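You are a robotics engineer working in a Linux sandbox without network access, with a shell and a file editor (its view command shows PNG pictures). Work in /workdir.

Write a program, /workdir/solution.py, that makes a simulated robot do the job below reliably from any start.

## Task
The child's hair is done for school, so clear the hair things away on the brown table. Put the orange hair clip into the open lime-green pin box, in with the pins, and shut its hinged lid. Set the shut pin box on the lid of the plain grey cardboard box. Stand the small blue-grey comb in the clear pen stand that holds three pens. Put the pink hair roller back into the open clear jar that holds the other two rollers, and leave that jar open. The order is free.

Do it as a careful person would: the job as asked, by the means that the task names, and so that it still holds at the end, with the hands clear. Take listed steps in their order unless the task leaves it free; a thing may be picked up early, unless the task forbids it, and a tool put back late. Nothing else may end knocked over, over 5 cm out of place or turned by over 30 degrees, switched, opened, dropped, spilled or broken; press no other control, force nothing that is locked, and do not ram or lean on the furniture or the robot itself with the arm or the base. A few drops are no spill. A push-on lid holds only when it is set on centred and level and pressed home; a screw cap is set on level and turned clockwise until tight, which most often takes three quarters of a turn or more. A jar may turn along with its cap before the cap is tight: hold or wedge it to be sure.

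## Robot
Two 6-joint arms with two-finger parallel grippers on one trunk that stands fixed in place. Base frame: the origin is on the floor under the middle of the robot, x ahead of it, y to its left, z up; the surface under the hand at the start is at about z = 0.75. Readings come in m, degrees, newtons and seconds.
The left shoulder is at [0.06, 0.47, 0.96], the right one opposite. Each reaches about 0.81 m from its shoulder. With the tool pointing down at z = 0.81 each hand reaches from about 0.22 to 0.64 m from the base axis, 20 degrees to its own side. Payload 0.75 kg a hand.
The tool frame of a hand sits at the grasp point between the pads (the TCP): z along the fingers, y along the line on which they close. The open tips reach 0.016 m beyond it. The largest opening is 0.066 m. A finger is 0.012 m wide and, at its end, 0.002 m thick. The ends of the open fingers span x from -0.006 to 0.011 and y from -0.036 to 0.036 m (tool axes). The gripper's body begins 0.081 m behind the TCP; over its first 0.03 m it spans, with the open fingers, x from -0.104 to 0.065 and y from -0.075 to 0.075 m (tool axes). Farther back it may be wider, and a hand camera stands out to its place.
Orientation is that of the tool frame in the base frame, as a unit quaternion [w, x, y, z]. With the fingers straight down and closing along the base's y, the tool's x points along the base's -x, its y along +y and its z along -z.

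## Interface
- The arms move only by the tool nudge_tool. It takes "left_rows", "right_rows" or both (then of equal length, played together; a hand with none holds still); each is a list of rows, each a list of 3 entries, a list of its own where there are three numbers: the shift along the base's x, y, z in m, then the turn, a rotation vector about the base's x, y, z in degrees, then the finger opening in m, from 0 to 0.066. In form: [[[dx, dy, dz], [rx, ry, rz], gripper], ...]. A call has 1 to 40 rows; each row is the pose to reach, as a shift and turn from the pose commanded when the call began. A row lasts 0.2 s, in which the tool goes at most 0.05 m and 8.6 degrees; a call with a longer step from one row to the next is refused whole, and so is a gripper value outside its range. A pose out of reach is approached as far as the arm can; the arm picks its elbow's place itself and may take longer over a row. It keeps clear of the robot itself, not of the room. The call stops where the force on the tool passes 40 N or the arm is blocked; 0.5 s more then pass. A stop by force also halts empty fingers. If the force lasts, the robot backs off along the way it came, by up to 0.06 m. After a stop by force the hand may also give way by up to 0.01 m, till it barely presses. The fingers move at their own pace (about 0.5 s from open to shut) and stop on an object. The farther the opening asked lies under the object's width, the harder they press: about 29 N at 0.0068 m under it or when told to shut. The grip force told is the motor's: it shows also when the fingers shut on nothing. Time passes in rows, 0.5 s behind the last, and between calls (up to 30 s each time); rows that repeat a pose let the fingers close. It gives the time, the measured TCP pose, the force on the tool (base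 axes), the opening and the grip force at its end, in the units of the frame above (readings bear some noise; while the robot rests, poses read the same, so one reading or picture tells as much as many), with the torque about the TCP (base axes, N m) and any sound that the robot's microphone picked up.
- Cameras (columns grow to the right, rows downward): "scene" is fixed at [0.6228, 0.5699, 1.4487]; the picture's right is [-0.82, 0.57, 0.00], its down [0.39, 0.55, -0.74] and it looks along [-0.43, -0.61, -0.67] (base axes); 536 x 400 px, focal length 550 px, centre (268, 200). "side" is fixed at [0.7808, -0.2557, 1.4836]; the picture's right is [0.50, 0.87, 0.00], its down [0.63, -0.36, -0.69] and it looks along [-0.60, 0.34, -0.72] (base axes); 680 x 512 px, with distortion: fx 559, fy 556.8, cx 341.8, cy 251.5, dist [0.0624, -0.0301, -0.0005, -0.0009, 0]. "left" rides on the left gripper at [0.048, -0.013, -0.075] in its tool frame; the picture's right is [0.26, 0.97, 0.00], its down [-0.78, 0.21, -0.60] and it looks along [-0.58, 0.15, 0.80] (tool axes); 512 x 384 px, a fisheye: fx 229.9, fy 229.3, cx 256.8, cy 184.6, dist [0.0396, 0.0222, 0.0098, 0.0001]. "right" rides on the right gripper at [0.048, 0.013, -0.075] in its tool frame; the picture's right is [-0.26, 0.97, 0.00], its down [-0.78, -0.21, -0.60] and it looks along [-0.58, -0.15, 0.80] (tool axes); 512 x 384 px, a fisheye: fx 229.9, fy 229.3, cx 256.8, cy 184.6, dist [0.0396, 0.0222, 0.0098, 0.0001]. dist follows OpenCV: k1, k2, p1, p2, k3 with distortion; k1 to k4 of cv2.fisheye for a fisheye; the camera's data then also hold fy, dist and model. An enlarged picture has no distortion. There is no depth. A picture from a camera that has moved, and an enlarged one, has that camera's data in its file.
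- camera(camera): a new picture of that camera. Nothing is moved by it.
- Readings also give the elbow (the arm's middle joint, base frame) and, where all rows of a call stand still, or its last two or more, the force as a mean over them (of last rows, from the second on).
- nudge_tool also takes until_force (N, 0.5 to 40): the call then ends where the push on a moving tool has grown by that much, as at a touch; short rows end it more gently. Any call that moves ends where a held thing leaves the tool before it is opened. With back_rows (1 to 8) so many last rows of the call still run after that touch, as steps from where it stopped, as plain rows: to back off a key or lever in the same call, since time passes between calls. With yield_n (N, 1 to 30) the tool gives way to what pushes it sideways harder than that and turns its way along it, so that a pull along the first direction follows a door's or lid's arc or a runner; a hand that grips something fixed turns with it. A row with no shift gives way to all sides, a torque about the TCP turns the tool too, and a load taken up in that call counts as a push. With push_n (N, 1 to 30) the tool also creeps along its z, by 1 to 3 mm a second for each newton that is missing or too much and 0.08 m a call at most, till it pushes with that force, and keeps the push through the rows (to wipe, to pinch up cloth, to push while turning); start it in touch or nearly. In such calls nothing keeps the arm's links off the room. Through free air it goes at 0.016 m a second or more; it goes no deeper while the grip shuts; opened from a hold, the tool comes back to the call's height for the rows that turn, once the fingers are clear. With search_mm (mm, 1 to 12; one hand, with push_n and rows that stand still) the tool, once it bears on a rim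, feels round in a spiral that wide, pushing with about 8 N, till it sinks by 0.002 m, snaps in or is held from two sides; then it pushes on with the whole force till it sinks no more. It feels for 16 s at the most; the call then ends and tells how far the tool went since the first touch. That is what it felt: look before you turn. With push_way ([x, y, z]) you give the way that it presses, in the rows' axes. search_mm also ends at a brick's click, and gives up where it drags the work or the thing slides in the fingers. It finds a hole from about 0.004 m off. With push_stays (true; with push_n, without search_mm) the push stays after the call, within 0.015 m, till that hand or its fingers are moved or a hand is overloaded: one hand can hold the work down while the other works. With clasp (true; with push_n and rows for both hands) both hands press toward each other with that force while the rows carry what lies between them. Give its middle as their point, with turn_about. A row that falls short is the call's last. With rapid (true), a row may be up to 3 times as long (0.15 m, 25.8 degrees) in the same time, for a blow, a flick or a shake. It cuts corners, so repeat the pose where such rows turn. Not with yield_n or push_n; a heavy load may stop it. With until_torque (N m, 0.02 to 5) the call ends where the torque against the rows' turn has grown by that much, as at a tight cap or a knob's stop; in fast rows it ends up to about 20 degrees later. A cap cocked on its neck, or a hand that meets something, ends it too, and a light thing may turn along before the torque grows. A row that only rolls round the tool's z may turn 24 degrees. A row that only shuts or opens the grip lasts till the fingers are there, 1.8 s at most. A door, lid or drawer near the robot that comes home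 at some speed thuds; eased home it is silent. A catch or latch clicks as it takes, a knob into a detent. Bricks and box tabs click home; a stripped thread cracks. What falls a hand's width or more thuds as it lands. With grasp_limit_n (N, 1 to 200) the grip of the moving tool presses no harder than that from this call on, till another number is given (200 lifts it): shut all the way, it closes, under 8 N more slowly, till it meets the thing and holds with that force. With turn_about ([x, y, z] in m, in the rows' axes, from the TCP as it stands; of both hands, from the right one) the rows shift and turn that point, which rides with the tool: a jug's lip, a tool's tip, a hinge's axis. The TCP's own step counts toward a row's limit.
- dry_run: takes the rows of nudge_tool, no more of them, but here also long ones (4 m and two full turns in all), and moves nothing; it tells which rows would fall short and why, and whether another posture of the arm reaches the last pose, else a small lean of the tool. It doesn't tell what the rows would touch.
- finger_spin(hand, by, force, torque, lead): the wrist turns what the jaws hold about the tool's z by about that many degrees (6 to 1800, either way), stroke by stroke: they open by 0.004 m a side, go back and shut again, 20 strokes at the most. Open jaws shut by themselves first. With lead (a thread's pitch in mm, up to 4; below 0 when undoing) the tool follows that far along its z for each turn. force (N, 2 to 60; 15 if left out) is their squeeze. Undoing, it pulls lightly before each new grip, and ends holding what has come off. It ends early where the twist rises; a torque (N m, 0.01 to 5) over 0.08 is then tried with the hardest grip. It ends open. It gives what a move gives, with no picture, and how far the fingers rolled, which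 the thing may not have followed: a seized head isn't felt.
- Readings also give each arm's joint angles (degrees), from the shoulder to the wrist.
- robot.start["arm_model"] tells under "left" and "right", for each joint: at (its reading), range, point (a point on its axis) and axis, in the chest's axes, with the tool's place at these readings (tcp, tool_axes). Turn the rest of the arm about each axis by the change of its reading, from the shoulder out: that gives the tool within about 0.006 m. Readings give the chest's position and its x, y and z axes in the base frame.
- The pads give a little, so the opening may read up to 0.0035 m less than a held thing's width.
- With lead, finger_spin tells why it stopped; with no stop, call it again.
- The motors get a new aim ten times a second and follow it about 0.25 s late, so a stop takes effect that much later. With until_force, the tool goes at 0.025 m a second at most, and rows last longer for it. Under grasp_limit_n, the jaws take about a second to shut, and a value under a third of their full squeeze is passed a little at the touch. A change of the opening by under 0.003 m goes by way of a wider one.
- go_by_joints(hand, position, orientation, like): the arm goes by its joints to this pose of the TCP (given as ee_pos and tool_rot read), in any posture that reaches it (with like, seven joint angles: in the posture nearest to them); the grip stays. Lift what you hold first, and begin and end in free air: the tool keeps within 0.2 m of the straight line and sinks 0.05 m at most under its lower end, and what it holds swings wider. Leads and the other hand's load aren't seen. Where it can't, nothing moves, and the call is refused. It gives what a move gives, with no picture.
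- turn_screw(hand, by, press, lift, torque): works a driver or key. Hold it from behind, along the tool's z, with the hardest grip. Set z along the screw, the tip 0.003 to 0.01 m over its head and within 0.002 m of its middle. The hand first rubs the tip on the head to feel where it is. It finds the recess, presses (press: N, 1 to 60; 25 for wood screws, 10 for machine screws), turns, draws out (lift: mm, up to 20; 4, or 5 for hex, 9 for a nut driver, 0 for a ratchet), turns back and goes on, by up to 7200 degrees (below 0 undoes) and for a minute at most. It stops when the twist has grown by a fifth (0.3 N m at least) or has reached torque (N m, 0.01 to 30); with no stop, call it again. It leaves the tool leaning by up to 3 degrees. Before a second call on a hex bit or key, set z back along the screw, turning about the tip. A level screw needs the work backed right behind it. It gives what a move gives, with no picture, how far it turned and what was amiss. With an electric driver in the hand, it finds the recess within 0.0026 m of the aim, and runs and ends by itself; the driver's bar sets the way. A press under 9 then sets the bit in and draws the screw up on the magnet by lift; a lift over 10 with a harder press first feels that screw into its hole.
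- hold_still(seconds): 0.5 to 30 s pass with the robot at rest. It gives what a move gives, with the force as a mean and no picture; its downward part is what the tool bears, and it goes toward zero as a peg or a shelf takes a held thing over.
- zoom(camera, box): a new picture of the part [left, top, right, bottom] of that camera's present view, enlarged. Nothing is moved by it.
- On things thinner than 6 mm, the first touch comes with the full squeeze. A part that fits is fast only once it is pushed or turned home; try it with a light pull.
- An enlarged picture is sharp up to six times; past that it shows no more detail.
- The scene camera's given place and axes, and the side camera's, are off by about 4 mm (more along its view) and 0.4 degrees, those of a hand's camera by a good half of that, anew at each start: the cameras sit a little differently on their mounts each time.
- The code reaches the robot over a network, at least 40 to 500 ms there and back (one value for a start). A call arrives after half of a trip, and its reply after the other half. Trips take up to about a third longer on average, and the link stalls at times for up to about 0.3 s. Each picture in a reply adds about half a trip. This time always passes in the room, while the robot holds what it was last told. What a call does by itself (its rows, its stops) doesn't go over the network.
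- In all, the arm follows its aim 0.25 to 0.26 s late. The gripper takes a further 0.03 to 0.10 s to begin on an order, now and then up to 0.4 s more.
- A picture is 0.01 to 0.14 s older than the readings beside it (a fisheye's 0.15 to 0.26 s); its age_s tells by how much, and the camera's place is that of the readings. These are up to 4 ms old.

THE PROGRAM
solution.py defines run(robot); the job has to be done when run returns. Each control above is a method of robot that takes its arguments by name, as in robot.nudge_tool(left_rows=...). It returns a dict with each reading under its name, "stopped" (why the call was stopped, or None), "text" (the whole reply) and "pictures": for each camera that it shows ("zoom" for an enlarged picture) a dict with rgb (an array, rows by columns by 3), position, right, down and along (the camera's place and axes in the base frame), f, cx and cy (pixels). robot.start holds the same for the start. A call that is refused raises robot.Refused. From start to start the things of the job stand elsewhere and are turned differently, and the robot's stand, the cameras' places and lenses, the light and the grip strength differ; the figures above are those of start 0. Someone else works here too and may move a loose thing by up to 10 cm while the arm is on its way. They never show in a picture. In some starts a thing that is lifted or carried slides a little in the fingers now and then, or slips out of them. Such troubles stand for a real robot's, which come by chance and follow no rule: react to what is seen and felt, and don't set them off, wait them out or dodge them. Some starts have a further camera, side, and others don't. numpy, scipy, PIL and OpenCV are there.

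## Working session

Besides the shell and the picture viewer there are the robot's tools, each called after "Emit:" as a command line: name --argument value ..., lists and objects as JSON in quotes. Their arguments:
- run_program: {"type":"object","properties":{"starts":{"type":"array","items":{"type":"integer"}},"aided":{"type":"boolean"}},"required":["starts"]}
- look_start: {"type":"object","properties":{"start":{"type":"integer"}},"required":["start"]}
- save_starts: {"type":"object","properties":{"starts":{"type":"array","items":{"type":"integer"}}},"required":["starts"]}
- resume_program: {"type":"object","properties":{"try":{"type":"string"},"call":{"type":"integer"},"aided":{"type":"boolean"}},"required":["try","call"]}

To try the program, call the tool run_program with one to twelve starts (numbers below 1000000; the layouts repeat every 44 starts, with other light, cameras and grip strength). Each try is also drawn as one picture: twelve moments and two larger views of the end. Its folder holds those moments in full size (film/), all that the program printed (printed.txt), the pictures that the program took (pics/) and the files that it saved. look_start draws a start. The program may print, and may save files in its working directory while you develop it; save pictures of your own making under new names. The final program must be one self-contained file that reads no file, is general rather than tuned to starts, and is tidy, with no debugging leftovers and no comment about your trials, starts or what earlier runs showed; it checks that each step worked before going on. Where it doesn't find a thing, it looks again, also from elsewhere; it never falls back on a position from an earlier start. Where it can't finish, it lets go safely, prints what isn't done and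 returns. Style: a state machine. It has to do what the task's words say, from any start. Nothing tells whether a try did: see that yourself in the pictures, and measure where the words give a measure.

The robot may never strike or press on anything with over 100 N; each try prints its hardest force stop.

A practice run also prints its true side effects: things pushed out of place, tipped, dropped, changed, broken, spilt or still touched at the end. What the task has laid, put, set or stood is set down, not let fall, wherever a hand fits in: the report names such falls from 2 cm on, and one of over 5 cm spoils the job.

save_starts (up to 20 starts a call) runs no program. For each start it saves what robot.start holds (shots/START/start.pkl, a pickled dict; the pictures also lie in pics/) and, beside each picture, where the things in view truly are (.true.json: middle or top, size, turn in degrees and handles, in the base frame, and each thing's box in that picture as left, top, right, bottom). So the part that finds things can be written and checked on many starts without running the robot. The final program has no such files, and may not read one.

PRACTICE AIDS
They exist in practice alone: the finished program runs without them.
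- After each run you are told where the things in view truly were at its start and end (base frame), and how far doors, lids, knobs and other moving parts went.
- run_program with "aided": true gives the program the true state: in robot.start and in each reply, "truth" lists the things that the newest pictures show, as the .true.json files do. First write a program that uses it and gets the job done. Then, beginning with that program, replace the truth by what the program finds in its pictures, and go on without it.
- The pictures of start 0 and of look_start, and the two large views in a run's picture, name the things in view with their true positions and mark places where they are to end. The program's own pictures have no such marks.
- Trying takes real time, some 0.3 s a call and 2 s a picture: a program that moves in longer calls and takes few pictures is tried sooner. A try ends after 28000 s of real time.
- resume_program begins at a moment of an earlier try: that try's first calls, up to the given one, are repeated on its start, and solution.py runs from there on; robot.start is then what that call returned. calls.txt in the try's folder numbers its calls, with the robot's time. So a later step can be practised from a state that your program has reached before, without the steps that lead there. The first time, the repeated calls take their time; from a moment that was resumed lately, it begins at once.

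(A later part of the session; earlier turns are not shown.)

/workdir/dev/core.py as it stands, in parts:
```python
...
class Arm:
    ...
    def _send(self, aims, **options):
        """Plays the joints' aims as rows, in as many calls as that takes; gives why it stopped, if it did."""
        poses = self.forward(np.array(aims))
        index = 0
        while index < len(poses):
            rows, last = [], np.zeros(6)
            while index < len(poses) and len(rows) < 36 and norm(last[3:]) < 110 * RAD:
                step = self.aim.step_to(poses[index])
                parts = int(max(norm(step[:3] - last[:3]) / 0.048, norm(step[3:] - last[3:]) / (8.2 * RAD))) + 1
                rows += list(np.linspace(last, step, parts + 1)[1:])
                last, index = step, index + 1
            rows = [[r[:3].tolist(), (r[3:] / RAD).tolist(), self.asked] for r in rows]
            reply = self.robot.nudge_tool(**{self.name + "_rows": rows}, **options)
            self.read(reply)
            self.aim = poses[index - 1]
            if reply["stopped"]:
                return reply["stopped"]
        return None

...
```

```bash
cd /workdir; cat src/80_job.py
```

```text
# ---------------------------------------------------------------- the job

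# Each step with the step that must be done before it, and its words.
STEPS = {"roller": (None, "put the roller into the jar"), "comb": (None, "stand the comb in the pen stand"),
         "clip": (None, "put the clip into the pin box"), "lid": ("clip", "shut the pin box"),
         "pin box": ("lid", "set the pin box on the grey box")}

# Where the left hand looks over the table from, as x, y and heading, in turn for each survey; the right one mirrors it.
LOOKOUTS = ([(0.28, 0.08, -15), (0.51, 0.28, -90), (0.4, 0.24, -105)],
            [(0.4, 0.12, -45), (0.48, 0.2, -90), (0.28, 0.28, -105)])
PARKED = (0.28, 0.47, 0)
# The costs up to which a plan is easy and from which it is hard.
EASY, HARD = 8.0, 14.0
MOST_TRIES, MOST_TROUBLES, MOST_SEARCHES = 14, 16, 6
# An open lid swings back by this factor, and no harm done, if a finger brushes it.
LID_GIVE = 1.08

# What is in the hand: the opening that holds it, and where in the hand its model fits the pictures.
Held = namedtuple("Held", "opening look")


def lookout(arm, x, y, heading):
    side = np.sign(arm.shoulder[1])
    return Pose([x, side * y, 1.0], turn(2, side * heading * RAD) @ DOWNWARD)


class Job:
    """The state machine: each state is a method that gives the next state."""

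    def __init__(self, robot):
        self.robot, self.scene = robot, Scene()
        self.arms = [Arm(robot, name) for name in ("left", "right")]
        self.done, self.tries = set(), Counter()
        self.step = self.name = self.holder = self.plan = self.held = None
        self.start_afresh()
        self.scene.table.add(self.fixed_view(robot.start["pictures"]["scene"]))

    # Looking.

    def start_afresh(self):
        """Goes by the cameras' and arms' readings alone, with an empty map of the table."""
        self.eye = View(self.robot.start["pictures"]["scene"]).pose
        self.calibrated, self.scene.table = False, TableMap()
        for arm in self.arms:
            arm.errors, arm.error_cov = arm.first_guess

    def picture(self, camera):
        return self.robot.camera(camera=camera)["pictures"][camera]

    def fixed_view(self, picture):
        view = View(picture).at(self.eye)
        for arm in self.arms:
            arm.hide_in(view)
        self.hide_load(view)
        return view

    def hide_load(self, view):
        if self.held:
            view.hide(self.arm.pose.apply((self.load()[:, None] + grid(*[[-0.002, 0.002]] * 3)).reshape(-1, 3)))

    def look(self):
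        view = View(self.picture(self.arm.name))
        view.located = self.arm.locate(view, self.scene.table)
        return view

    def tour(self, spots):
        """Looks down on the table from these spots and adds the pictures that match to its map; gives those."""
        self.arm.open()
        views = []
        for spot in spots:
            self.travel(lookout(self.arm, *spot))
            view = self.look()
            if view.located:
                self.scene.table.add(view)
                views.append(view)
        if not views or not self.arm.is_plausible():
            self.start_afresh()
            raise Trouble(f"the {self.arm.name} hand's pictures don't match the table")
        return views

    def calibrate(self, overview, tours):
        """Fits all pictures at once to each other and to their cameras' readings, which makes the map true to scale."""
        views, along = [overview, *itertools.chain(*tours.values())], np.r_[overview.pose.R[:, 2], 0, 0, 0]
        expected, spreads = [overview.pose], [pose_spread(0.004, 0.4) + 0.005 ** 2 * np.outer(along, along)]
        guesses = {arm: arm.unlearn(own) for arm, own in tours.items()}
        for arm, (poses, H, noise) in guesses.items():
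            expected += poses
            spreads.append(H @ arm.error_cov @ H.T + noise)
        self.scene.table.adjust(views, expected, block_diag(*spreads))
        for arm, (poses, H, noise) in guesses.items():
            miss = np.concatenate([pose.step_to(view.pose) for pose, view in zip(poses, tours[arm])])
            arm.errors, arm.error_cov = kalman(arm.errors, arm.error_cov, H, miss, noise)
        if not all(arm.is_plausible() for arm in self.arms):
            self.start_afresh()
            raise Trouble("the pictures of the table don't fit together")
        self.eye, self.calibrated, self.scene.table = overview.pose, True, TableMap()
        for view in views:
            self.scene.table.add(view)

    def inspect(self, name):
        """Close views of a thing from two sides."""
        target = self.scene.pose(name).p * [1, 1, 0] + self.scene.body(name)[:, 2].max() * UP
        points, headings = self.scene.points(), (-60 * RAD, 60 * RAD)
        choices = {arm: [vantage(arm, target, 0.075, heading, points) for heading in headings] for arm in self.arms}
        self.use(min(self.arms, key=lambda arm: sum(c for c, _ in choices[arm]) - 0.5 * (arm is self.arm)))
        views = []
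        for cost, hand in sorted(choices[self.arm], key=lambda c: norm(self.arm.joints_for(c[1]) - self.arm.q)):
            if np.isfinite(cost):
                self.travel(hand)
                self.arm.open()
                views.append(self.look())
        if not views:
            raise Trouble(f"no hand can look at the {name}")
        return views

    def peek(self, name, view):
        """Steps aside to where the fingers and their load hide least of the thing, and looks from there."""
        arm, body = self.arm, self.scene.body(name)[None]
        shifts = grid(*[np.arange(-0.09, 0.1, 0.03)] * 2, [0.01, 0.04])
        hands = arm.pose.shifted(shifts)
        shown = np.array([view.at(hand @ arm.lens_pose()).sample(view.cue(View.shown), body).mean() for hand in hands])
        joints = arm.joints_for(hands)
        able = (arm.slack(joints) > 0) & (clearance(hands, arm.opening, self.load(), self.obstacles()) > 0.015)
        if able.any():
            self.travel(hands[np.where(able, shown - 1.5 * norm(shifts) - 0.2 * strain(joints), -np.inf).argmax()])
        view = self.look()
        self.hide_load(view)
        return view

    def has_moved(self, name, view):
        """Finds a thing again in this view, with the scene camera's help if need be; tells whether it was moved."""
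        before = self.scene.pose(name)
        if not (self.scene.follow(name, [view])
                or self.scene.follow(name, [view, self.fixed_view(self.picture("scene"))])):
            raise Trouble(f"the {name} is no longer where it was")
        step = before.step_to(self.scene.pose(name))
        return norm(step[:3]) > 0.005 or norm(step[3:]) > 6 * RAD

    def sight_load(self, view, spread):
        """Where in the hand the picture shows the load, if it may have slid by so much between the pads."""
        hand = self.arm.pose
        thing = hand @ self.held.look
        shape = shape_of(self.name, thing)
        modes = pivoting(thing, hand, [0.002, 0.0004, 0.002], [1, 4 if shape.solids else 1, 1]) * spread
        seen = fit([view], shape, thing, modes, self.scene.things[self.name].angle)
        return seen._replace(pose=hand.inv() @ seen.pose)

    def check_hold(self, view):
        """Makes sure that the thing is still held, notes how it sits, and tells whether that is as before."""
        if abs(self.arm.opening - self.held.opening) > 0.004 or self.arm.opening < 0.001:
            raise Trouble(f"the {self.name} has slipped")
        steady, *slid = (self.sight_load(view, spread) for spread in (0.15, 1, 3))
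        seen = best_of(slid)
        if seen.quality < max(1.3 * steady.quality, steady.quality + 0.08, CONVINCING[self.name]):
            return True
        self.plan = self.plan._replace(grasp=self.plan.grasp @ self.held.look @ seen.pose.inv())
        self.held = self.held._replace(look=seen.pose)
        return False

    # Moving.

    def load(self):
        """Points on what the hand carries, in its frame."""
        if not self.held:
            return np.zeros((1, 3))
        return self.plan.grasp.inv().apply(SHAPES[self.name].body(self.scene.things[self.name].angle)[::3])

    def obstacles(self):
        return self.scene.points(self.name if self.held else None)

    def travel(self, hand):
        terms = self.arm, hand, self.load(), self.obstacles()
        path = low_route(*terms, self.scene.table) if self.held else None
        self.arm.follow(route(*terms, CARRYING_PACE if self.held else PACE) if path is None else path)

    def park(self):
        if norm(self.arm.pose.p - lookout(self.arm, *PARKED).p) > 0.04:
            self.travel(lookout(self.arm, *PARKED))

    def use(self, arm):
        if arm is not self.arm:
            self.park()
            self.arm = arm

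    def lower(self, hand, rise, until_touch=False):
        """Comes in along the rise in ever shorter moves, and backs out if something is in the way."""
        distance = (self.arm.pose.p - hand.p) @ unit(rise)
        for left in (0.08, 0.06, 0.04, 0.024, 0.012, 0.004, 0)[:-1 if until_touch else None]:
            if left < distance - 0.007:
                goal = hand.shifted(left * unit(rise))
                self.arm.move(goal, 0.006)
                if (self.arm.pose.p - goal.p) @ unit(rise) > 0.008:
                    self.arm.move(hand.shifted(rise))
                    raise Trouble("something is in the hand's way")
        if until_touch and not self.arm.touch_down(hand.shifted(0.004 * UP), 0.022):
            raise Trouble("nothing is felt under the hand")
        if not until_touch and self.arm.pose.p[2] > hand.p[2] + 0.0025:
            self.arm.move(hand, touching=True)

    def pass_rim(self):
        """Takes the roller past the jar's rim nearer the middle, and only then over to its spot."""
        inwards = 0.6 * (self.scene.pose("jar").p - self.plan.place.p) * [1, 1, 0]
        self.arm.move(self.above_place().shifted(inwards))
        self.arm.move(self.above_place().shifted(inwards - 0.028 * UP), 0.006)
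        self.arm.move(self.above_place().shifted(-0.035 * UP), 0.004, within=0.0015)

    def let_go(self, play, rise):
        """Opens the fingers by the play and draws back along the rise."""
        self.arm.ease()
        pose = self.arm.pose @ self.plan.grasp.inv()
        pose = pose if self.holder else settled(self.name, pose)
        self.scene.things[self.name] = self.scene.things[self.name]._replace(pose=pose)
        width, self.held = self.held.opening, None
        self.arm.release(width + 0.001 + play, unit(rise))
        self.arm.move(self.arm.pose.shifted(0.5 * rise), 0.004)
        self.arm.move(self.arm.pose.shifted(0.6 * rise))

    # Planning.

    def places(self, name):
        pose, points = self.scene.pose(HOLDERS[name]), self.scene.points(name)
        if name == "roller":
            return places_in_jar(pose, points)
        if name == "comb":
            return places_in_stand(pose, points)
        if name == "clip":
            return places_in_box(pose, self.scene.pose(name), points)
        return places_on_grey_box(pose)

    def stopovers(self, name, rest, arms, hands, costs):
        """Places on the table that these hand poses reach, the cheaper the easier it is to go on from there."""
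        poses, own = self.scene.free_spots(name)
        poses, own = poses @ rest, own + 2 * norm(poses.p - self.scene.pose(name).p)
        onward, points = grasps_of(name, Sighting(standing(0, 0) @ rest, 0.0, 1.0)), self.scene.points(name)
        placing = [placing_costs(arm, onward, self.places(name), points).min(1) if rest is RIGHT_WAY_UP
                   else [5 * overturn(rest)] for arm in self.arms]
        ahead = cost_by_pose(self.arms, onward.hands, onward.costs + np.array(placing), poses)
        turns = ROLLER_TURNS if name == "roller" else Pose()[None]
        reach = np.min([cost_by_pose(arms, hands, costs, poses @ either_way_up) for either_way_up in turns[:2]], 0)
        best = np.argsort(own + np.minimum(ahead, 20) + reach)[:24]
        ahead = [min((picking_costs(arm, onward, poses[i], points) + cost).min()
                     for arm, cost in zip(self.arms, placing)) for i in best]
        if self.scene.could_spill(name):
            ahead = np.add(ahead, [self.plan_lid(poses[i]).cost + self.hindrance(poses[i]) for i in best])
        return varied(poses[best].shifted(0.0005 * UP), own[best] + np.minimum(ahead, 100), RISE, 0.009, turns)

    def plan_carrying(self, name, direct=True):
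        """The best way to carry a thing, and its holder if it goes straight there and not over the table first."""
        pose, others = self.scene.pose(name), self.scene.points(name)
        grasps, around = grasps_of(name, self.scene.things[name]), np.vstack([others, self.scene.body(name, LID_GIVE)])
        terms = around, others, self.scene.could_spill(name)
        plan = best_plan(self.arms, grasps, pose, self.places(name), *terms) if direct else NO_PLAN
        if plan.cost > EASY:
            picking = [picking_costs(arm, grasps, pose, around) for arm in self.arms]
            rests = RESTS[name] if name == "pin box" and rest_of(name, pose) is not RIGHT_WAY_UP else [RIGHT_WAY_UP]
            stops = (self.stopovers(name, rest, self.arms, grasps.hands, picking) for rest in rests)
            stop = min((best_plan(self.arms, grasps, pose, places, *terms) for places in stops), key=cost_of)
            if stop.cost + 3 < min(plan.cost, 100):
                return stop._replace(cost=stop.cost + 3), None
            if np.isinf(picking).all() and name != "roller" and not self.scene.could_spill(name):
                shifts = grid(*[np.arange(-0.08, 0.081, 0.02)] * 2, [0])
                shifts = shifts[self.scene.table.covers((pose.p + shifts)[:, :2], 0.04)]
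                drag = plan_dragging(self.arms, name, self.scene.things[name], shifts, others)
                return drag._replace(cost=drag.cost + HARD), None
        return plan, HOLDERS[name]

    def plan_lid(self, pose):
        box = self.scene.things["pin box"]._replace(pose=pose)
        return plan_shutting(self.arms, box, self.scene.points("pin box", "clip"))

    def least_picking_cost(self, name, seen, points):
        return min(picking_costs(arm, grasps_of(name, seen), seen.pose, points).min() for arm in self.arms)

    def hindrance(self, box):
        """How much harder the clip is to take with the open pin box at this pose."""
        if "clip" not in self.scene.things:
            return 0.0
        clip, others = self.scene.things["clip"], self.scene.points("pin box", "clip")
        crowded = np.vstack([others, box.apply(SHAPES["pin box"].body(self.scene.things["pin box"].angle))])
        free, hindered = (min(self.least_picking_cost("clip", clip, points), 100) for points in (others, crowded))
        return hindered - free

    def plan_step(self, step):
        """Gives the thing to handle next for this step, the plan and its holder; the open box is moved only in need."""
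        if step in ("roller", "comb", "pin box"):
            return step, *self.plan_carrying(step)
        box, others = self.scene.pose("pin box"), self.scene.points("pin box", "clip", "roller")
        shutting = self.plan_lid(box)
        choice = ("pin box", shutting, None) if step == "lid" else ("clip", *self.plan_carrying("clip"))
        taking = self.least_picking_cost("pin box", Sighting(box, 0.0, 1.0), others)
        hardest = max(choice[1].cost, shutting.cost, taking)
        bearable = np.inf if self.tries["open box"] else EASY if self.tries[step] > 2 else HARD
        if hardest < bearable or self.tries["open box"] > 2:
            return choice
        nearer = ("pin box", *self.plan_carrying("pin box", direct=False))
        return nearer if nearer[1].cost < hardest + 2 else choice

    def plan_placing(self, inertia=1):
        """Chooses the place anew for the grip as it is, on the table if need be; gives the fingers' play there."""
        arm, grasp, hands = self.arm, self.plan.grasp, self.plan.grasp[None]
        grasps = Grasps(hands, np.zeros(1), None, np.array([self.held.opening + 0.001]))
        while True:
            places = (self.places(self.name) if self.holder else
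                      self.stopovers(self.name, rest_of(self.name, self.plan.place), [arm], hands, [np.zeros(1)]))
            joints = arm.joints_for(places.poses @ grasp)
            swing = np.abs(joints - arm.joints_for(self.plan.place @ grasp)).max(-1)
            costs = placing_costs(arm, grasps, places, self.obstacles())[0] + inertia * np.minimum(swing, 1.5)
            if self.scene.could_spill(self.name):
                costs += sway_cost(arm, arm.q, joints, grasp)
            if np.isfinite(costs).any():
                self.plan = self.plan._replace(place=places.poses[costs.argmin()], rise=places.rises[costs.argmin()])
                return places.play
            if not self.holder:
                raise Trouble(f"there is no place to set the {self.name} down")
            self.holder = None

    def above_place(self):
        return (self.plan.place @ self.plan.grasp).shifted(self.plan.rise)

    # The states.

    def survey(self):
        """Looks over the whole table, from other places each time, and finds the things."""
        scene = self.scene
        self.tries["survey"] += 1
        for self.arm in sorted(self.arms, key=lambda arm: arm is not self.arm):
            self.park()
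        overview, tours = self.fixed_view(self.picture("scene")), {}
        scene.table.add(overview)
        for self.arm in self.arms[::-1]:
            tours[self.arm] = self.tour(LOOKOUTS[(self.tries["survey"] - 1) % len(LOOKOUTS)] + [PARKED])
        if not self.calibrated:
            self.calibrate(overview, tours)
        views = [overview, *itertools.chain(*tours.values())]
        for name in CONVINCING:
            if name not in self.done and not (name in scene.things and scene.follow(name, views)):
                scene.contents.pop(name, None)
                scene.find(name, views, may_have_fallen=self.tries[name] > 0 or self.tries["survey"] > 2)
        scene.map_clutter(views)
        self.tries["unseen"] = 0 if {"jar", "stand"} <= set(scene.things) else self.tries["unseen"] + 1
        if 0 < self.tries["unseen"] < 3:
            return self.survey
        if self.tries["pin box"] and "pin box" in scene.things:
            scene.study_box(self.inspect("pin box"))
        if "pin box" in scene.things and scene.things["pin box"].angle > AJAR:
            self.done.discard("lid")
        if "stand" in scene.things and "stand" not in scene.contents:
            scene.study_stand(views)
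            close = self.inspect("stand")
            scene.follow("stand", views + close)
            scene.study_stand(views + close)
        if "jar" in scene.things and "roller" not in self.done and scene.study_jar(views) != 2:
            scene.study_jar(self.inspect("jar"))
        for name, holder in HOLDERS.items():
            if self.tries[name] and name not in self.done and holder in scene.things and not scene.is_apart(name, 1.4):
                self.check_stowed(name)
        return self.choose

    def choose(self):
        """Takes the first open step that is easy, or else the least hard."""
        steps = [step for step, (before, _) in STEPS.items()
                 if step not in self.done and before in self.done | {None} and self.tries[step] < MOST_TRIES]
        choices = []
        for step in steps:
            needed = {"pin box"} if step == "lid" else {step, HOLDERS[step]}
            if needed <= set(self.scene.things):
                choices.append((step, *self.plan_step(step)))
                if choices[-1][2].cost < HARD:
                    break
        choices = [choice for choice in choices if np.isfinite(choice[2].cost)]
        self.tries["search"] = 0 if choices else self.tries["search"] + 1
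        if not choices:
            if steps and self.tries["search"] < MOST_SEARCHES:
                raise Trouble("no way is seen to " + " or to ".join(STEPS[step][1] for step in steps))
            return self.finish
        self.step, self.name, self.plan, self.holder = min(choices, key=lambda choice: choice[2].cost)
        self.tries[self.step] += 1
        self.use(self.plan.arm)
        return getattr(self, self.plan.state)

    def pick(self):
        """Comes down on the thing, looking twice on the way, and takes it."""
        arm, name, scene, plan = self.arm, self.name, self.scene, self.plan

        def hand():
            return scene.pose(name) @ plan.grasp

        above = hand().shifted(RISE)
        hovers = above.shifted(np.array([-above.R[:, 2], UP, 0.5 * UP, 0 * UP]) * STAND_OFF)
        joints = arm.joints_for(hovers)
        able = ((arm.slack(joints) > 0) & (np.abs(joints - joints[-1]).max(-1) < 1)
                & (hand_gap(hovers, FULLY_OPEN, scene.points()) > 0.012))
        arm.grip(FULLY_OPEN if able.any() else plan.opening)
        self.travel(hovers[able.argmax() if able.any() else -1])
        if self.has_moved(name, self.look()):
            return self.choose
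        arm.grip(plan.opening)
        arm.move(hand().shifted(RISE + 0.015 * UP))
        arm.move(hand().shifted(RISE), 0.006)
        if self.has_moved(name, self.look()):
            arm.follow(arm.raised(arm.q, 0.03))
            return self.choose
        if name == "pin box":
            arm.move(hand().shifted((scene.body(name, 0)[:, 2].max() + 0.004 - hand().p[2]) * UP), 0.004, within=0.0012)
        flat = scene.body(name)[:, 2].max() < TABLE + 0.01
        self.lower(hand(), RISE, until_touch=flat)
        if arm.pose.p[2] > hand().p[2] + 0.006:
            raise Trouble(f"the fingers don't get down to the {name}")
        if flat:
            arm.ease()
        width = arm.take()
        if not max(0.6 * plan.width - 0.002, 0.0008) < width < plan.width + 0.005:
            arm.grip(plan.opening)
            raise Trouble(f"the fingers did not close on the {name}")
        view = self.look()
        seen = scene.refit(name, [view], scene.things[name], 0.6)
        if seen.quality > CONVINCING[name]:
            scene.things[name] = seen
        self.plan = self.plan._replace(grasp=scene.pose(name).inv() @ arm.pose)
        self.held = Held(width, self.plan.grasp.inv())
        self.held = self.held._replace(look=self.sight_load(view, 1).pose)
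        self.tries["holding"] = 0
        self.tries["open box"] += scene.could_spill(name)
        arm.move(arm.pose.shifted(RISE), 0.006)
        return self.deliver

    def deliver(self):
        """Carries the thing above its place, looks until all is as planned, lowers it and lets go."""
        arm, scene, grasp, just_seen = self.arm, self.scene, self.plan.grasp, False
        self.check_hold(self.look())
        if not self.tries["holding"] and norm(self.plan.grasp.p - grasp.p) > 0.012:
            return self.set_down
        play = self.plan_placing()
        for inertia in 2 ** np.arange(8):
            if norm(arm.pose.step_to(self.above_place()) * [1, 1, 1, 0.1, 0.1, 0.1]) > 0.02:
                self.travel(self.above_place().shifted(0.012 * UP))
            arm.move(self.above_place(), 0.006)
            view = self.look()
            steady = self.check_hold(view)
            self.hide_load(view)
            if self.holder and not scene.confirm(self.holder, view) and not just_seen:
                view, steady = self.peek(self.holder, view), False
                just_seen = not self.has_moved(self.holder, view)
                if self.holder == "jar":
                    scene.study_jar([view])
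            if self.holder or not steady:
                play = self.plan_placing(inertia)
            if steady and norm(arm.pose.step_to(self.above_place()) * [1, 1, 0.5, 0.05, 0.05, 0.05]) < 0.005:
                break
        else:
            raise Trouble(f"the {self.name} can't be lined up with its place")
        if self.holder == "jar":
            self.pass_rim()
        self.lower(self.plan.place @ self.plan.grasp, self.plan.rise, until_touch=self.holder in (None, "grey box"))
        self.let_go(play, self.plan.rise)
        return self.verify

    def shut(self):
        """Swings the lid over with the closed fingertips, so slowly that the box stays put, and presses it home."""
        arm = self.arm
        arm.open()
        self.travel(self.plan.place.shifted(2 * RISE))
        if self.has_moved("pin box", self.look()):
            return self.choose
        box = self.scene.things["pin box"]
        sweep = Pose(box.pose.apply(lid_sweep(box.angle)), self.plan.place.R)
        arm.grip(0.002)
        self.lower(sweep[0], 2 * RISE)
        arm.clicked = False
        arm.follow(arm.joints_for(sweep[1:-4]))
        for depth in (-0.002, 0.003, 0.007, 0.012, 0.018):
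            if not arm.clicked:
                arm.move(sweep[-1].shifted(-depth * UP), 0.003, touching=True)
        arm.move(sweep[-1].shifted(RISE))
        self.scene.things["pin box"] = box._replace(angle=0.0)
        return self.verify

    def drag(self):
        """Presses lightly on a thing that no grasp reaches, and slides it to where one does."""
        arm, scene, plan = self.arm, self.scene, self.plan
        arm.grip(0.002)
        self.travel((scene.pose(self.name) @ plan.grasp).shifted(plan.rise))
        if self.has_moved(self.name, self.look()):
            return self.choose
        self.lower(scene.pose(self.name) @ plan.grasp, plan.rise, until_touch=True)
        way = np.linspace(0, plan.place.p - scene.pose(self.name).p, 25)
        arm.follow(arm.joints_for(arm.pose.shifted(way - 0.002 * UP)), touching=True)
        arm.move(arm.pose.shifted(plan.rise), 0.006)
        scene.things[self.name] = scene.things[self.name]._replace(pose=plan.place)
        return self.verify

    def check_stowed(self, name):
        views = self.inspect(HOLDERS[name])
        if name != "pin box":
            self.scene.follow(HOLDERS[name], views)
        if self.scene.is_stowed(name, views):
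            self.done.add(name)
            self.scene.stow(name)
        elif name in ("roller", "comb") and not self.scene.is_apart(name):
            self.scene.things.pop(name, None)
        return name in self.done

    def verify(self):
        """Looks whether the thing just handled is as it should be."""
        if self.holder:
            if not self.check_stowed(self.name):
                raise Trouble(f"the {self.name} is not seen in its place")
            return self.choose
        views = self.inspect(self.name)
        if self.name == "pin box" and "lid" in self.done:
            self.scene.study_box(views)
        if not self.scene.follow(self.name, views):
            raise Trouble(f"the {self.name} is not where it was left")
        if self.plan.state == "shut" and self.scene.things["pin box"].angle < AJAR:
            self.scene.latched = self.plan.arm.clicked or self.tries["lid"] > 2
            if self.scene.latched:
                self.scene.things["pin box"] = self.scene.things["pin box"]._replace(angle=0.0)
                self.done.add("lid")
        return self.choose

    def recover(self):
        """With a load, tries its holder once more and then the table; with none, starts again from a fresh look."""
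        self.tries["trouble"] += 1
        if self.held and self.arm.grip(0) < max(0.4 * self.held.opening, 0.001):
            self.held = None
        if not self.held:
            self.arm.follow(self.arm.raised(self.arm.q, 0.04))
            return self.survey if self.tries["trouble"] < MOST_TROUBLES else self.finish
        self.tries["holding"] += 1
        self.held = self.held._replace(opening=self.arm.opening)
        if self.tries["holding"] > 1:
            self.holder = None
        return self.deliver if self.tries["holding"] < 4 else self.set_down

    def set_down(self):
        """Lowers a load that is badly held or has nowhere to go straight down, until it rests on something."""
        try:
            self.arm.touch_down(self.arm.pose, self.arm.pose.p[2] - TABLE + 0.01)
        finally:
            self.let_go(0.009, RISE)
        return self.survey

    def finish(self):
        self.park()


def run(robot):
    job = Job(robot)
    state = job.survey
    while state and job.tries["trouble"] < 2 * MOST_TROUBLES:
        try:
            state = state()
        except (Trouble, robot.Refused, ValueError, cv2.error) as trouble:
            print(f"Trouble: {trouble}")
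            state = job.recover
    for step, (_, words) in STEPS.items():
        if step not in job.done:
            print(f"Not done: {words}")
```

View /workdir/runs/080_start2014/film.png

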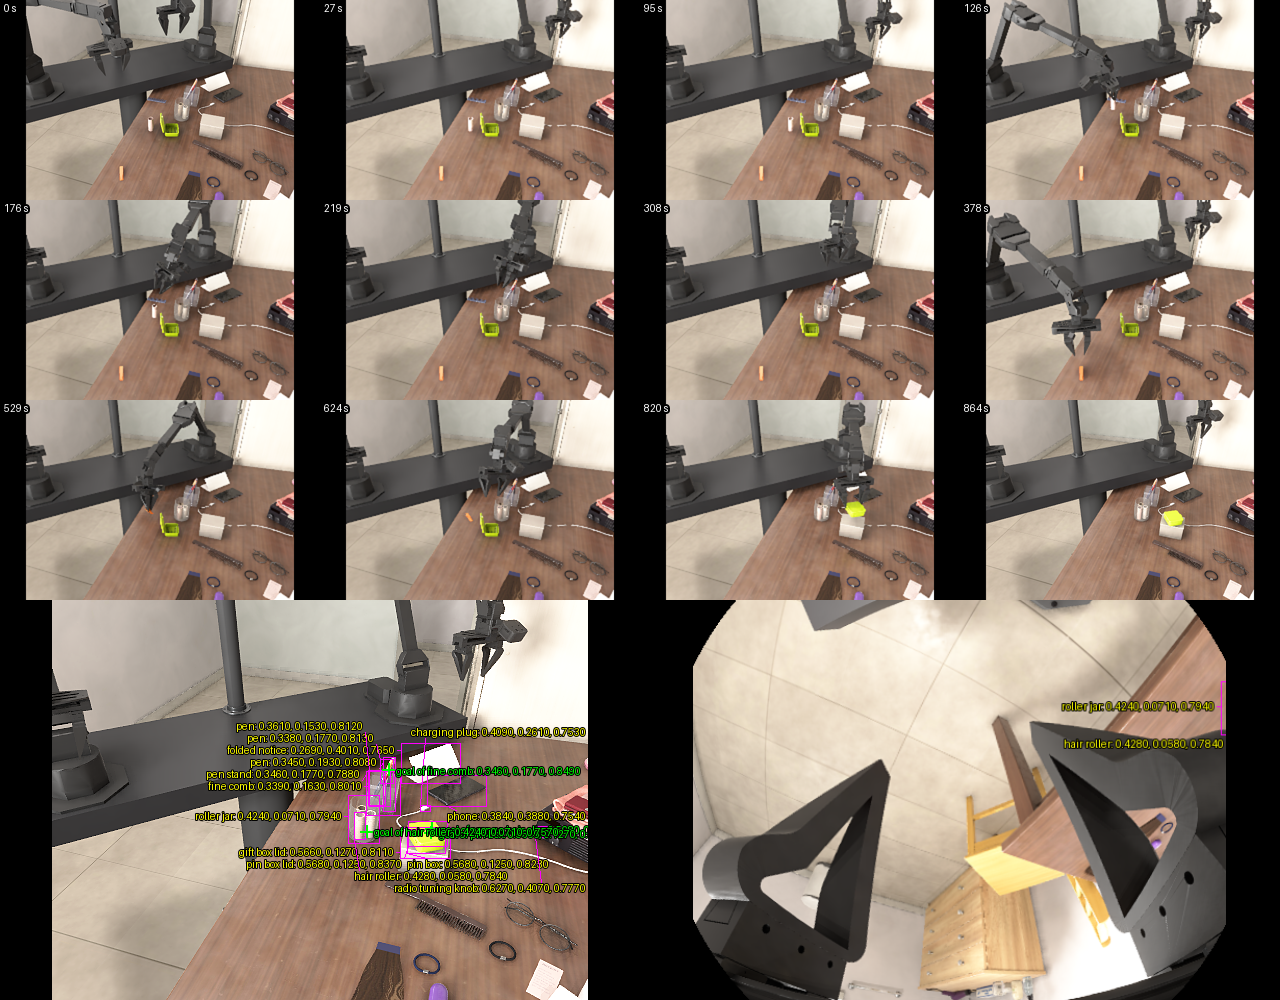

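View /workdir/runs/080_start2013/film.png

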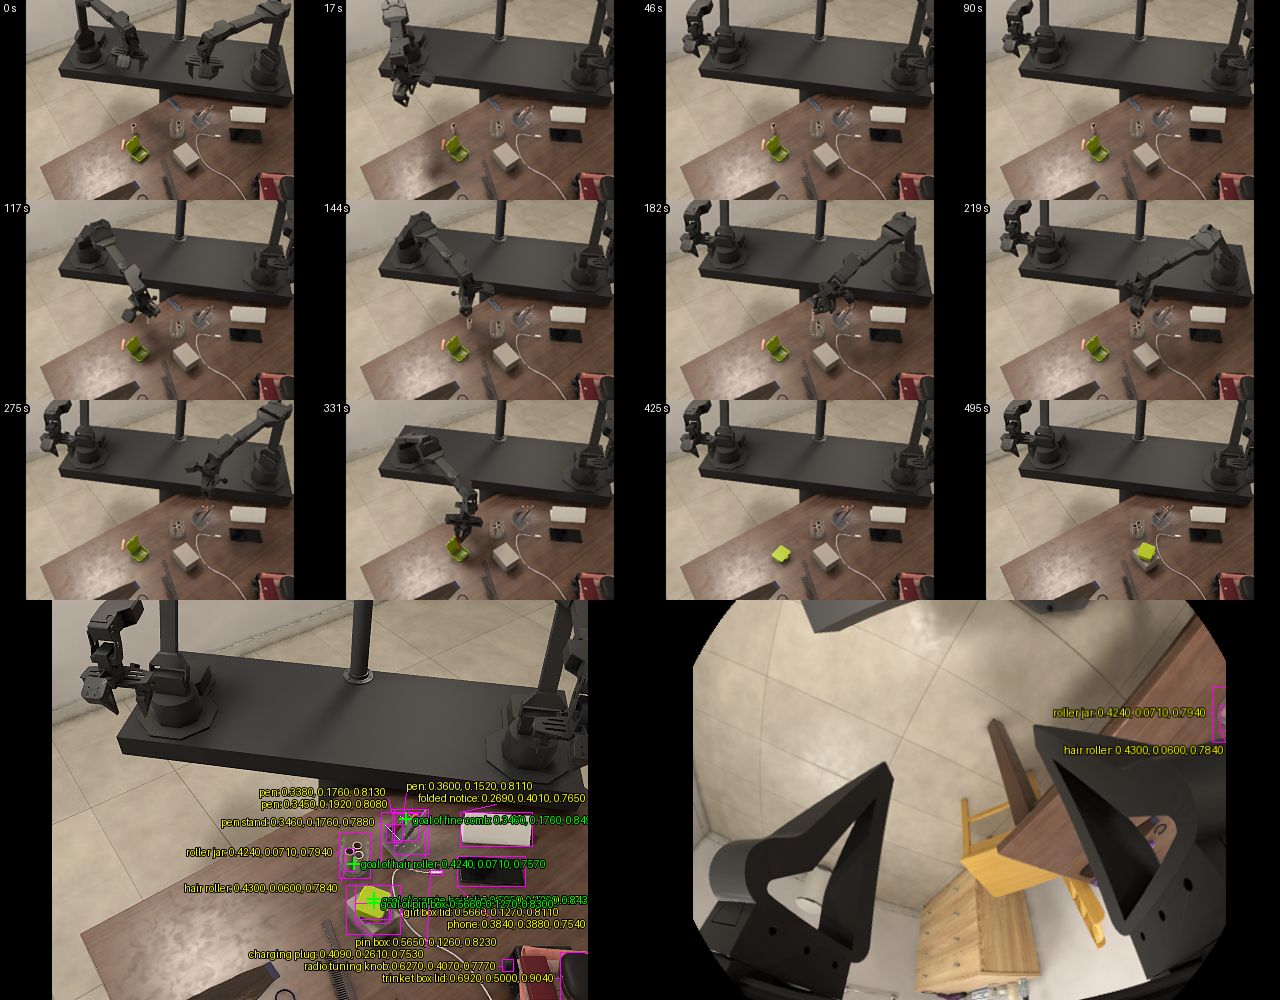

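```bash
cd /workdir/runs/080_start2014; awk '$2>370 && $2<720' calls.txt | tr '\n' ';' | sed 's/nudge_tool/n/g; s/camera/CAM/g; s/ s / /g' | cut -c1-3000; echo; ls pics/*.png | tr '\n' ' ' | sed 's/pics\///g; s/.png//g'; echo; cd ../080_start2013;  awk '$2>270' calls.txt | tr '\n' ';' | sed 's/nudge_tool/n/g; s/camera/CAM/g; s/ s / /g' | cut -c1-3000; echo; ls pics/*.png | tr '\n' ' ' | sed 's/pics\///g; s/.png//g'
```

```text
157 371.2 n;158 374.1 n;159 374.4 CAM;160 378.1 n;161 379.6 n;162 381.0 n;163 381.4 CAM;164 383.3 n;165 384.6 n;166 385.6 n;167 386.6 n;168 387.8 n;169 388.8 n;170 395.0 n;171 396.5 n;172 396.8 CAM;173 399.1 n;174 399.5 CAM;175 408.6 n;176 410.0 n;177 410.3 CAM;178 412.9 n;179 414.2 n;180 415.2 n;181 416.2 n;182 417.4 n;183 418.4 n;184 420.4 n;185 422.1 n;186 423.4 n;187 427.5 n;188 429.3 n;189 429.7 CAM;190 436.5 n;191 438.2 n;192 438.5 CAM;193 448.0 n;194 449.4 n;195 453.9 n;196 457.1 n;197 457.5 CAM;198 461.7 n;199 463.4 n;200 464.8 n;201 465.1 CAM;202 467.3 n;203 468.5 n;204 469.8 n;205 470.8 n;206 471.9 n;207 472.9 n;208 475.6 n;209 477.1 n;210 477.4 CAM;211 480.2 n;212 480.5 CAM;213 487.5 n;214 489.0 n;215 489.3 CAM;216 499.3 n;217 500.8 n;218 501.1 CAM;219 508.2 n;220 509.6 n;221 509.9 CAM;222 514.5 n;223 514.8 CAM;224 519.6 n;225 519.9 CAM;226 524.4 n;227 524.8 CAM;228 529.4 n;229 530.4 n;230 531.5 n;231 532.5 n;232 533.5 n;233 534.6 n;234 535.6 n;235 536.6 n;236 537.7 n;237 538.7 n;238 539.8 n;239 540.9 n;240 542.0 n;241 543.0 n;242 544.2 n;243 545.2 n;244 546.2 n;245 548.3 n;246 550.0 n;247 551.3 n;248 557.0 n;249 559.8 n;250 560.2 CAM;251 564.4 n;252 564.8 CAM;253 569.8 n;254 570.2 CAM;255 573.6 n;256 574.0 CAM;257 579.5 n;258 579.8 CAM;259 582.8 n;260 586.8 n;261 587.1 CAM;262 592.1 n;263 592.5 CAM;264 595.9 n;265 596.2 CAM;266 601.7 n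;267 602.1 CAM;268 613.1 n;269 614.3 n;270 614.6 CAM;271 621.6 n;272 623.2 n;273 623.6 CAM;274 630.6 n;275 636.7 n;276 641.2 n;277 641.6 CAM;278 645.4 n;279 647.1 n;280 648.5 n;281 648.9 CAM;282 651.3 n;283 652.6 n;284 653.6 n;285 654.6 n;286 655.7 n;287 656.8 n;288 659.2 n;289 661.1 n;290 661.5 CAM;291 664.2 n;292 664.5 CAM;293 671.1 n;294 672.5 n;295 672.9 CAM;296 674.7 n;297 675.9 n;298 677.1 n;299 678.2 n;300 680.2 n;301 681.9 n;302 683.1 n;303 691.2 n;304 692.8 n;305 693.1 CAM;306 700.1 n;307 701.8 n;308 702.1 CAM;309 708.5 n;310 712.9 n;311 714.5 n;312 714.9 CAM;

000_left 000_right 000_scene 000_side 004_scene 006_right 009_right 011_right 014_right 018_left 021_left 023_left 026_left 029_left 033_left 039_right 044_right 051_right 053_right 057_right 073_right 077_right 083_left 088_left 095_left 097_left 101_left 120_left 124_left 127_left 132_left 141_left 143_left 147_left 161_left 165_left 168_scene 170_right 172_right 174_right 177_right 179_left 181_left 183_left 186_left 190_right 195_right 204_right 207_right 210_right 223_right 226_right 232_left 236_left 246_left 248_left 251_left 255_left 258_left 260_left 262_left 264_left 289_scene 291_right 293_right 295_right 297_right 300_left 303_left 305_left 307_left 310_left 313_left 318_left 322_left 332_left 334_left 337_left 348_left 351_left 355_right 369_right 372_right 378_left 382_left 392_left 394_left 398_left 400_left 403_left 414_left 417_left 
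127 270.3 n;128 275.1 n;129 276.6 n;130 276.9 CAM;131 283.7 n;132 285.2 n;133 285.5 CAM;134 292.7 n;135 294.1 n;136 298.5 n;137 302.7 n;138 302.9 CAM;139 305.6 n;140 307.2 n;141 308.6 n;142 308.8 CAM;143 310.7 n;144 311.9 n;145 312.8 n;146 313.8 n;147 314.8 n;148 315.7 n;149 318.3 n;150 319.6 n;151 319.9 CAM;152 322.2 n;153 322.5 CAM;154 330.9 n;155 332.2 n;156 333.6 n;157 334.5 n;158 334.8 CAM;159 336.8 n;160 337.9 n;161 338.9 n;162 339.9 n;163 341.7 n;164 343.3 n;165 344.4 n;166 352.4 n;167 353.4 n;168 355.2 n;169 355.4 CAM;170 362.2 n;171 363.8 n;172 364.0 CAM;173 371.1 n;174 371.4 CAM;175 376.1 n;176 377.9 n;177 379.3 n;178 380.4 n;179 381.6 n;180 382.6 n;181 390.6 n;182 398.5 n;183 402.1 n;184 403.7 n;185 405.0 n;186 408.2 n;187 410.0 n;188 410.2 CAM;189 417.0 n;190 418.6 n;191 418.9 CAM;192 424.6 n;193 426.0 n;194 431.6 n;195 431.8 CAM;196 433.8 n;197 435.1 n;198 436.5 n;199 436.8 CAM;200 439.4 n;201 440.6 n;202 441.8 n;203 443.2 n;204 444.6 n;205 445.5 n;206 447.8 n;207 449.2 n;208 449.4 CAM;209 451.9 n;210 452.2 CAM;211 460.2 n;212 461.6 n;213 461.8 CAM;214 463.8 n;215 465.1 n;216 466.1 n;217 467.1 n;218 468.0 n;219 469.0 n;220 469.9 n;221 470.9 n;222 472.3 n;223 473.9 n;224 475.0 n;225 478.8 n;226 479.1 CAM;227 486.1 n;228 487.6 n;229 487.9 CAM;230 494.6 n;

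000_left 000_right 000_scene 000_side 004_scene 006_right 009_right 011_right 014_right 016_left 020_left 022_left 025_left 028_left 032_left 038_right 043_right 050_right 052_right 056_right 071_right 075_right 080_left 085_left 092_left 094_left 098_left 115_left 118_left 122_left 126_left 136_left 139_left 142_left 157_left 160_left 166_right 171_right 180_right 182_right 188_right 200_right 203_right 206_right 221_right 224_right 229_left 233_left 243_left 245_left 248_left 262_left 265_left 
```

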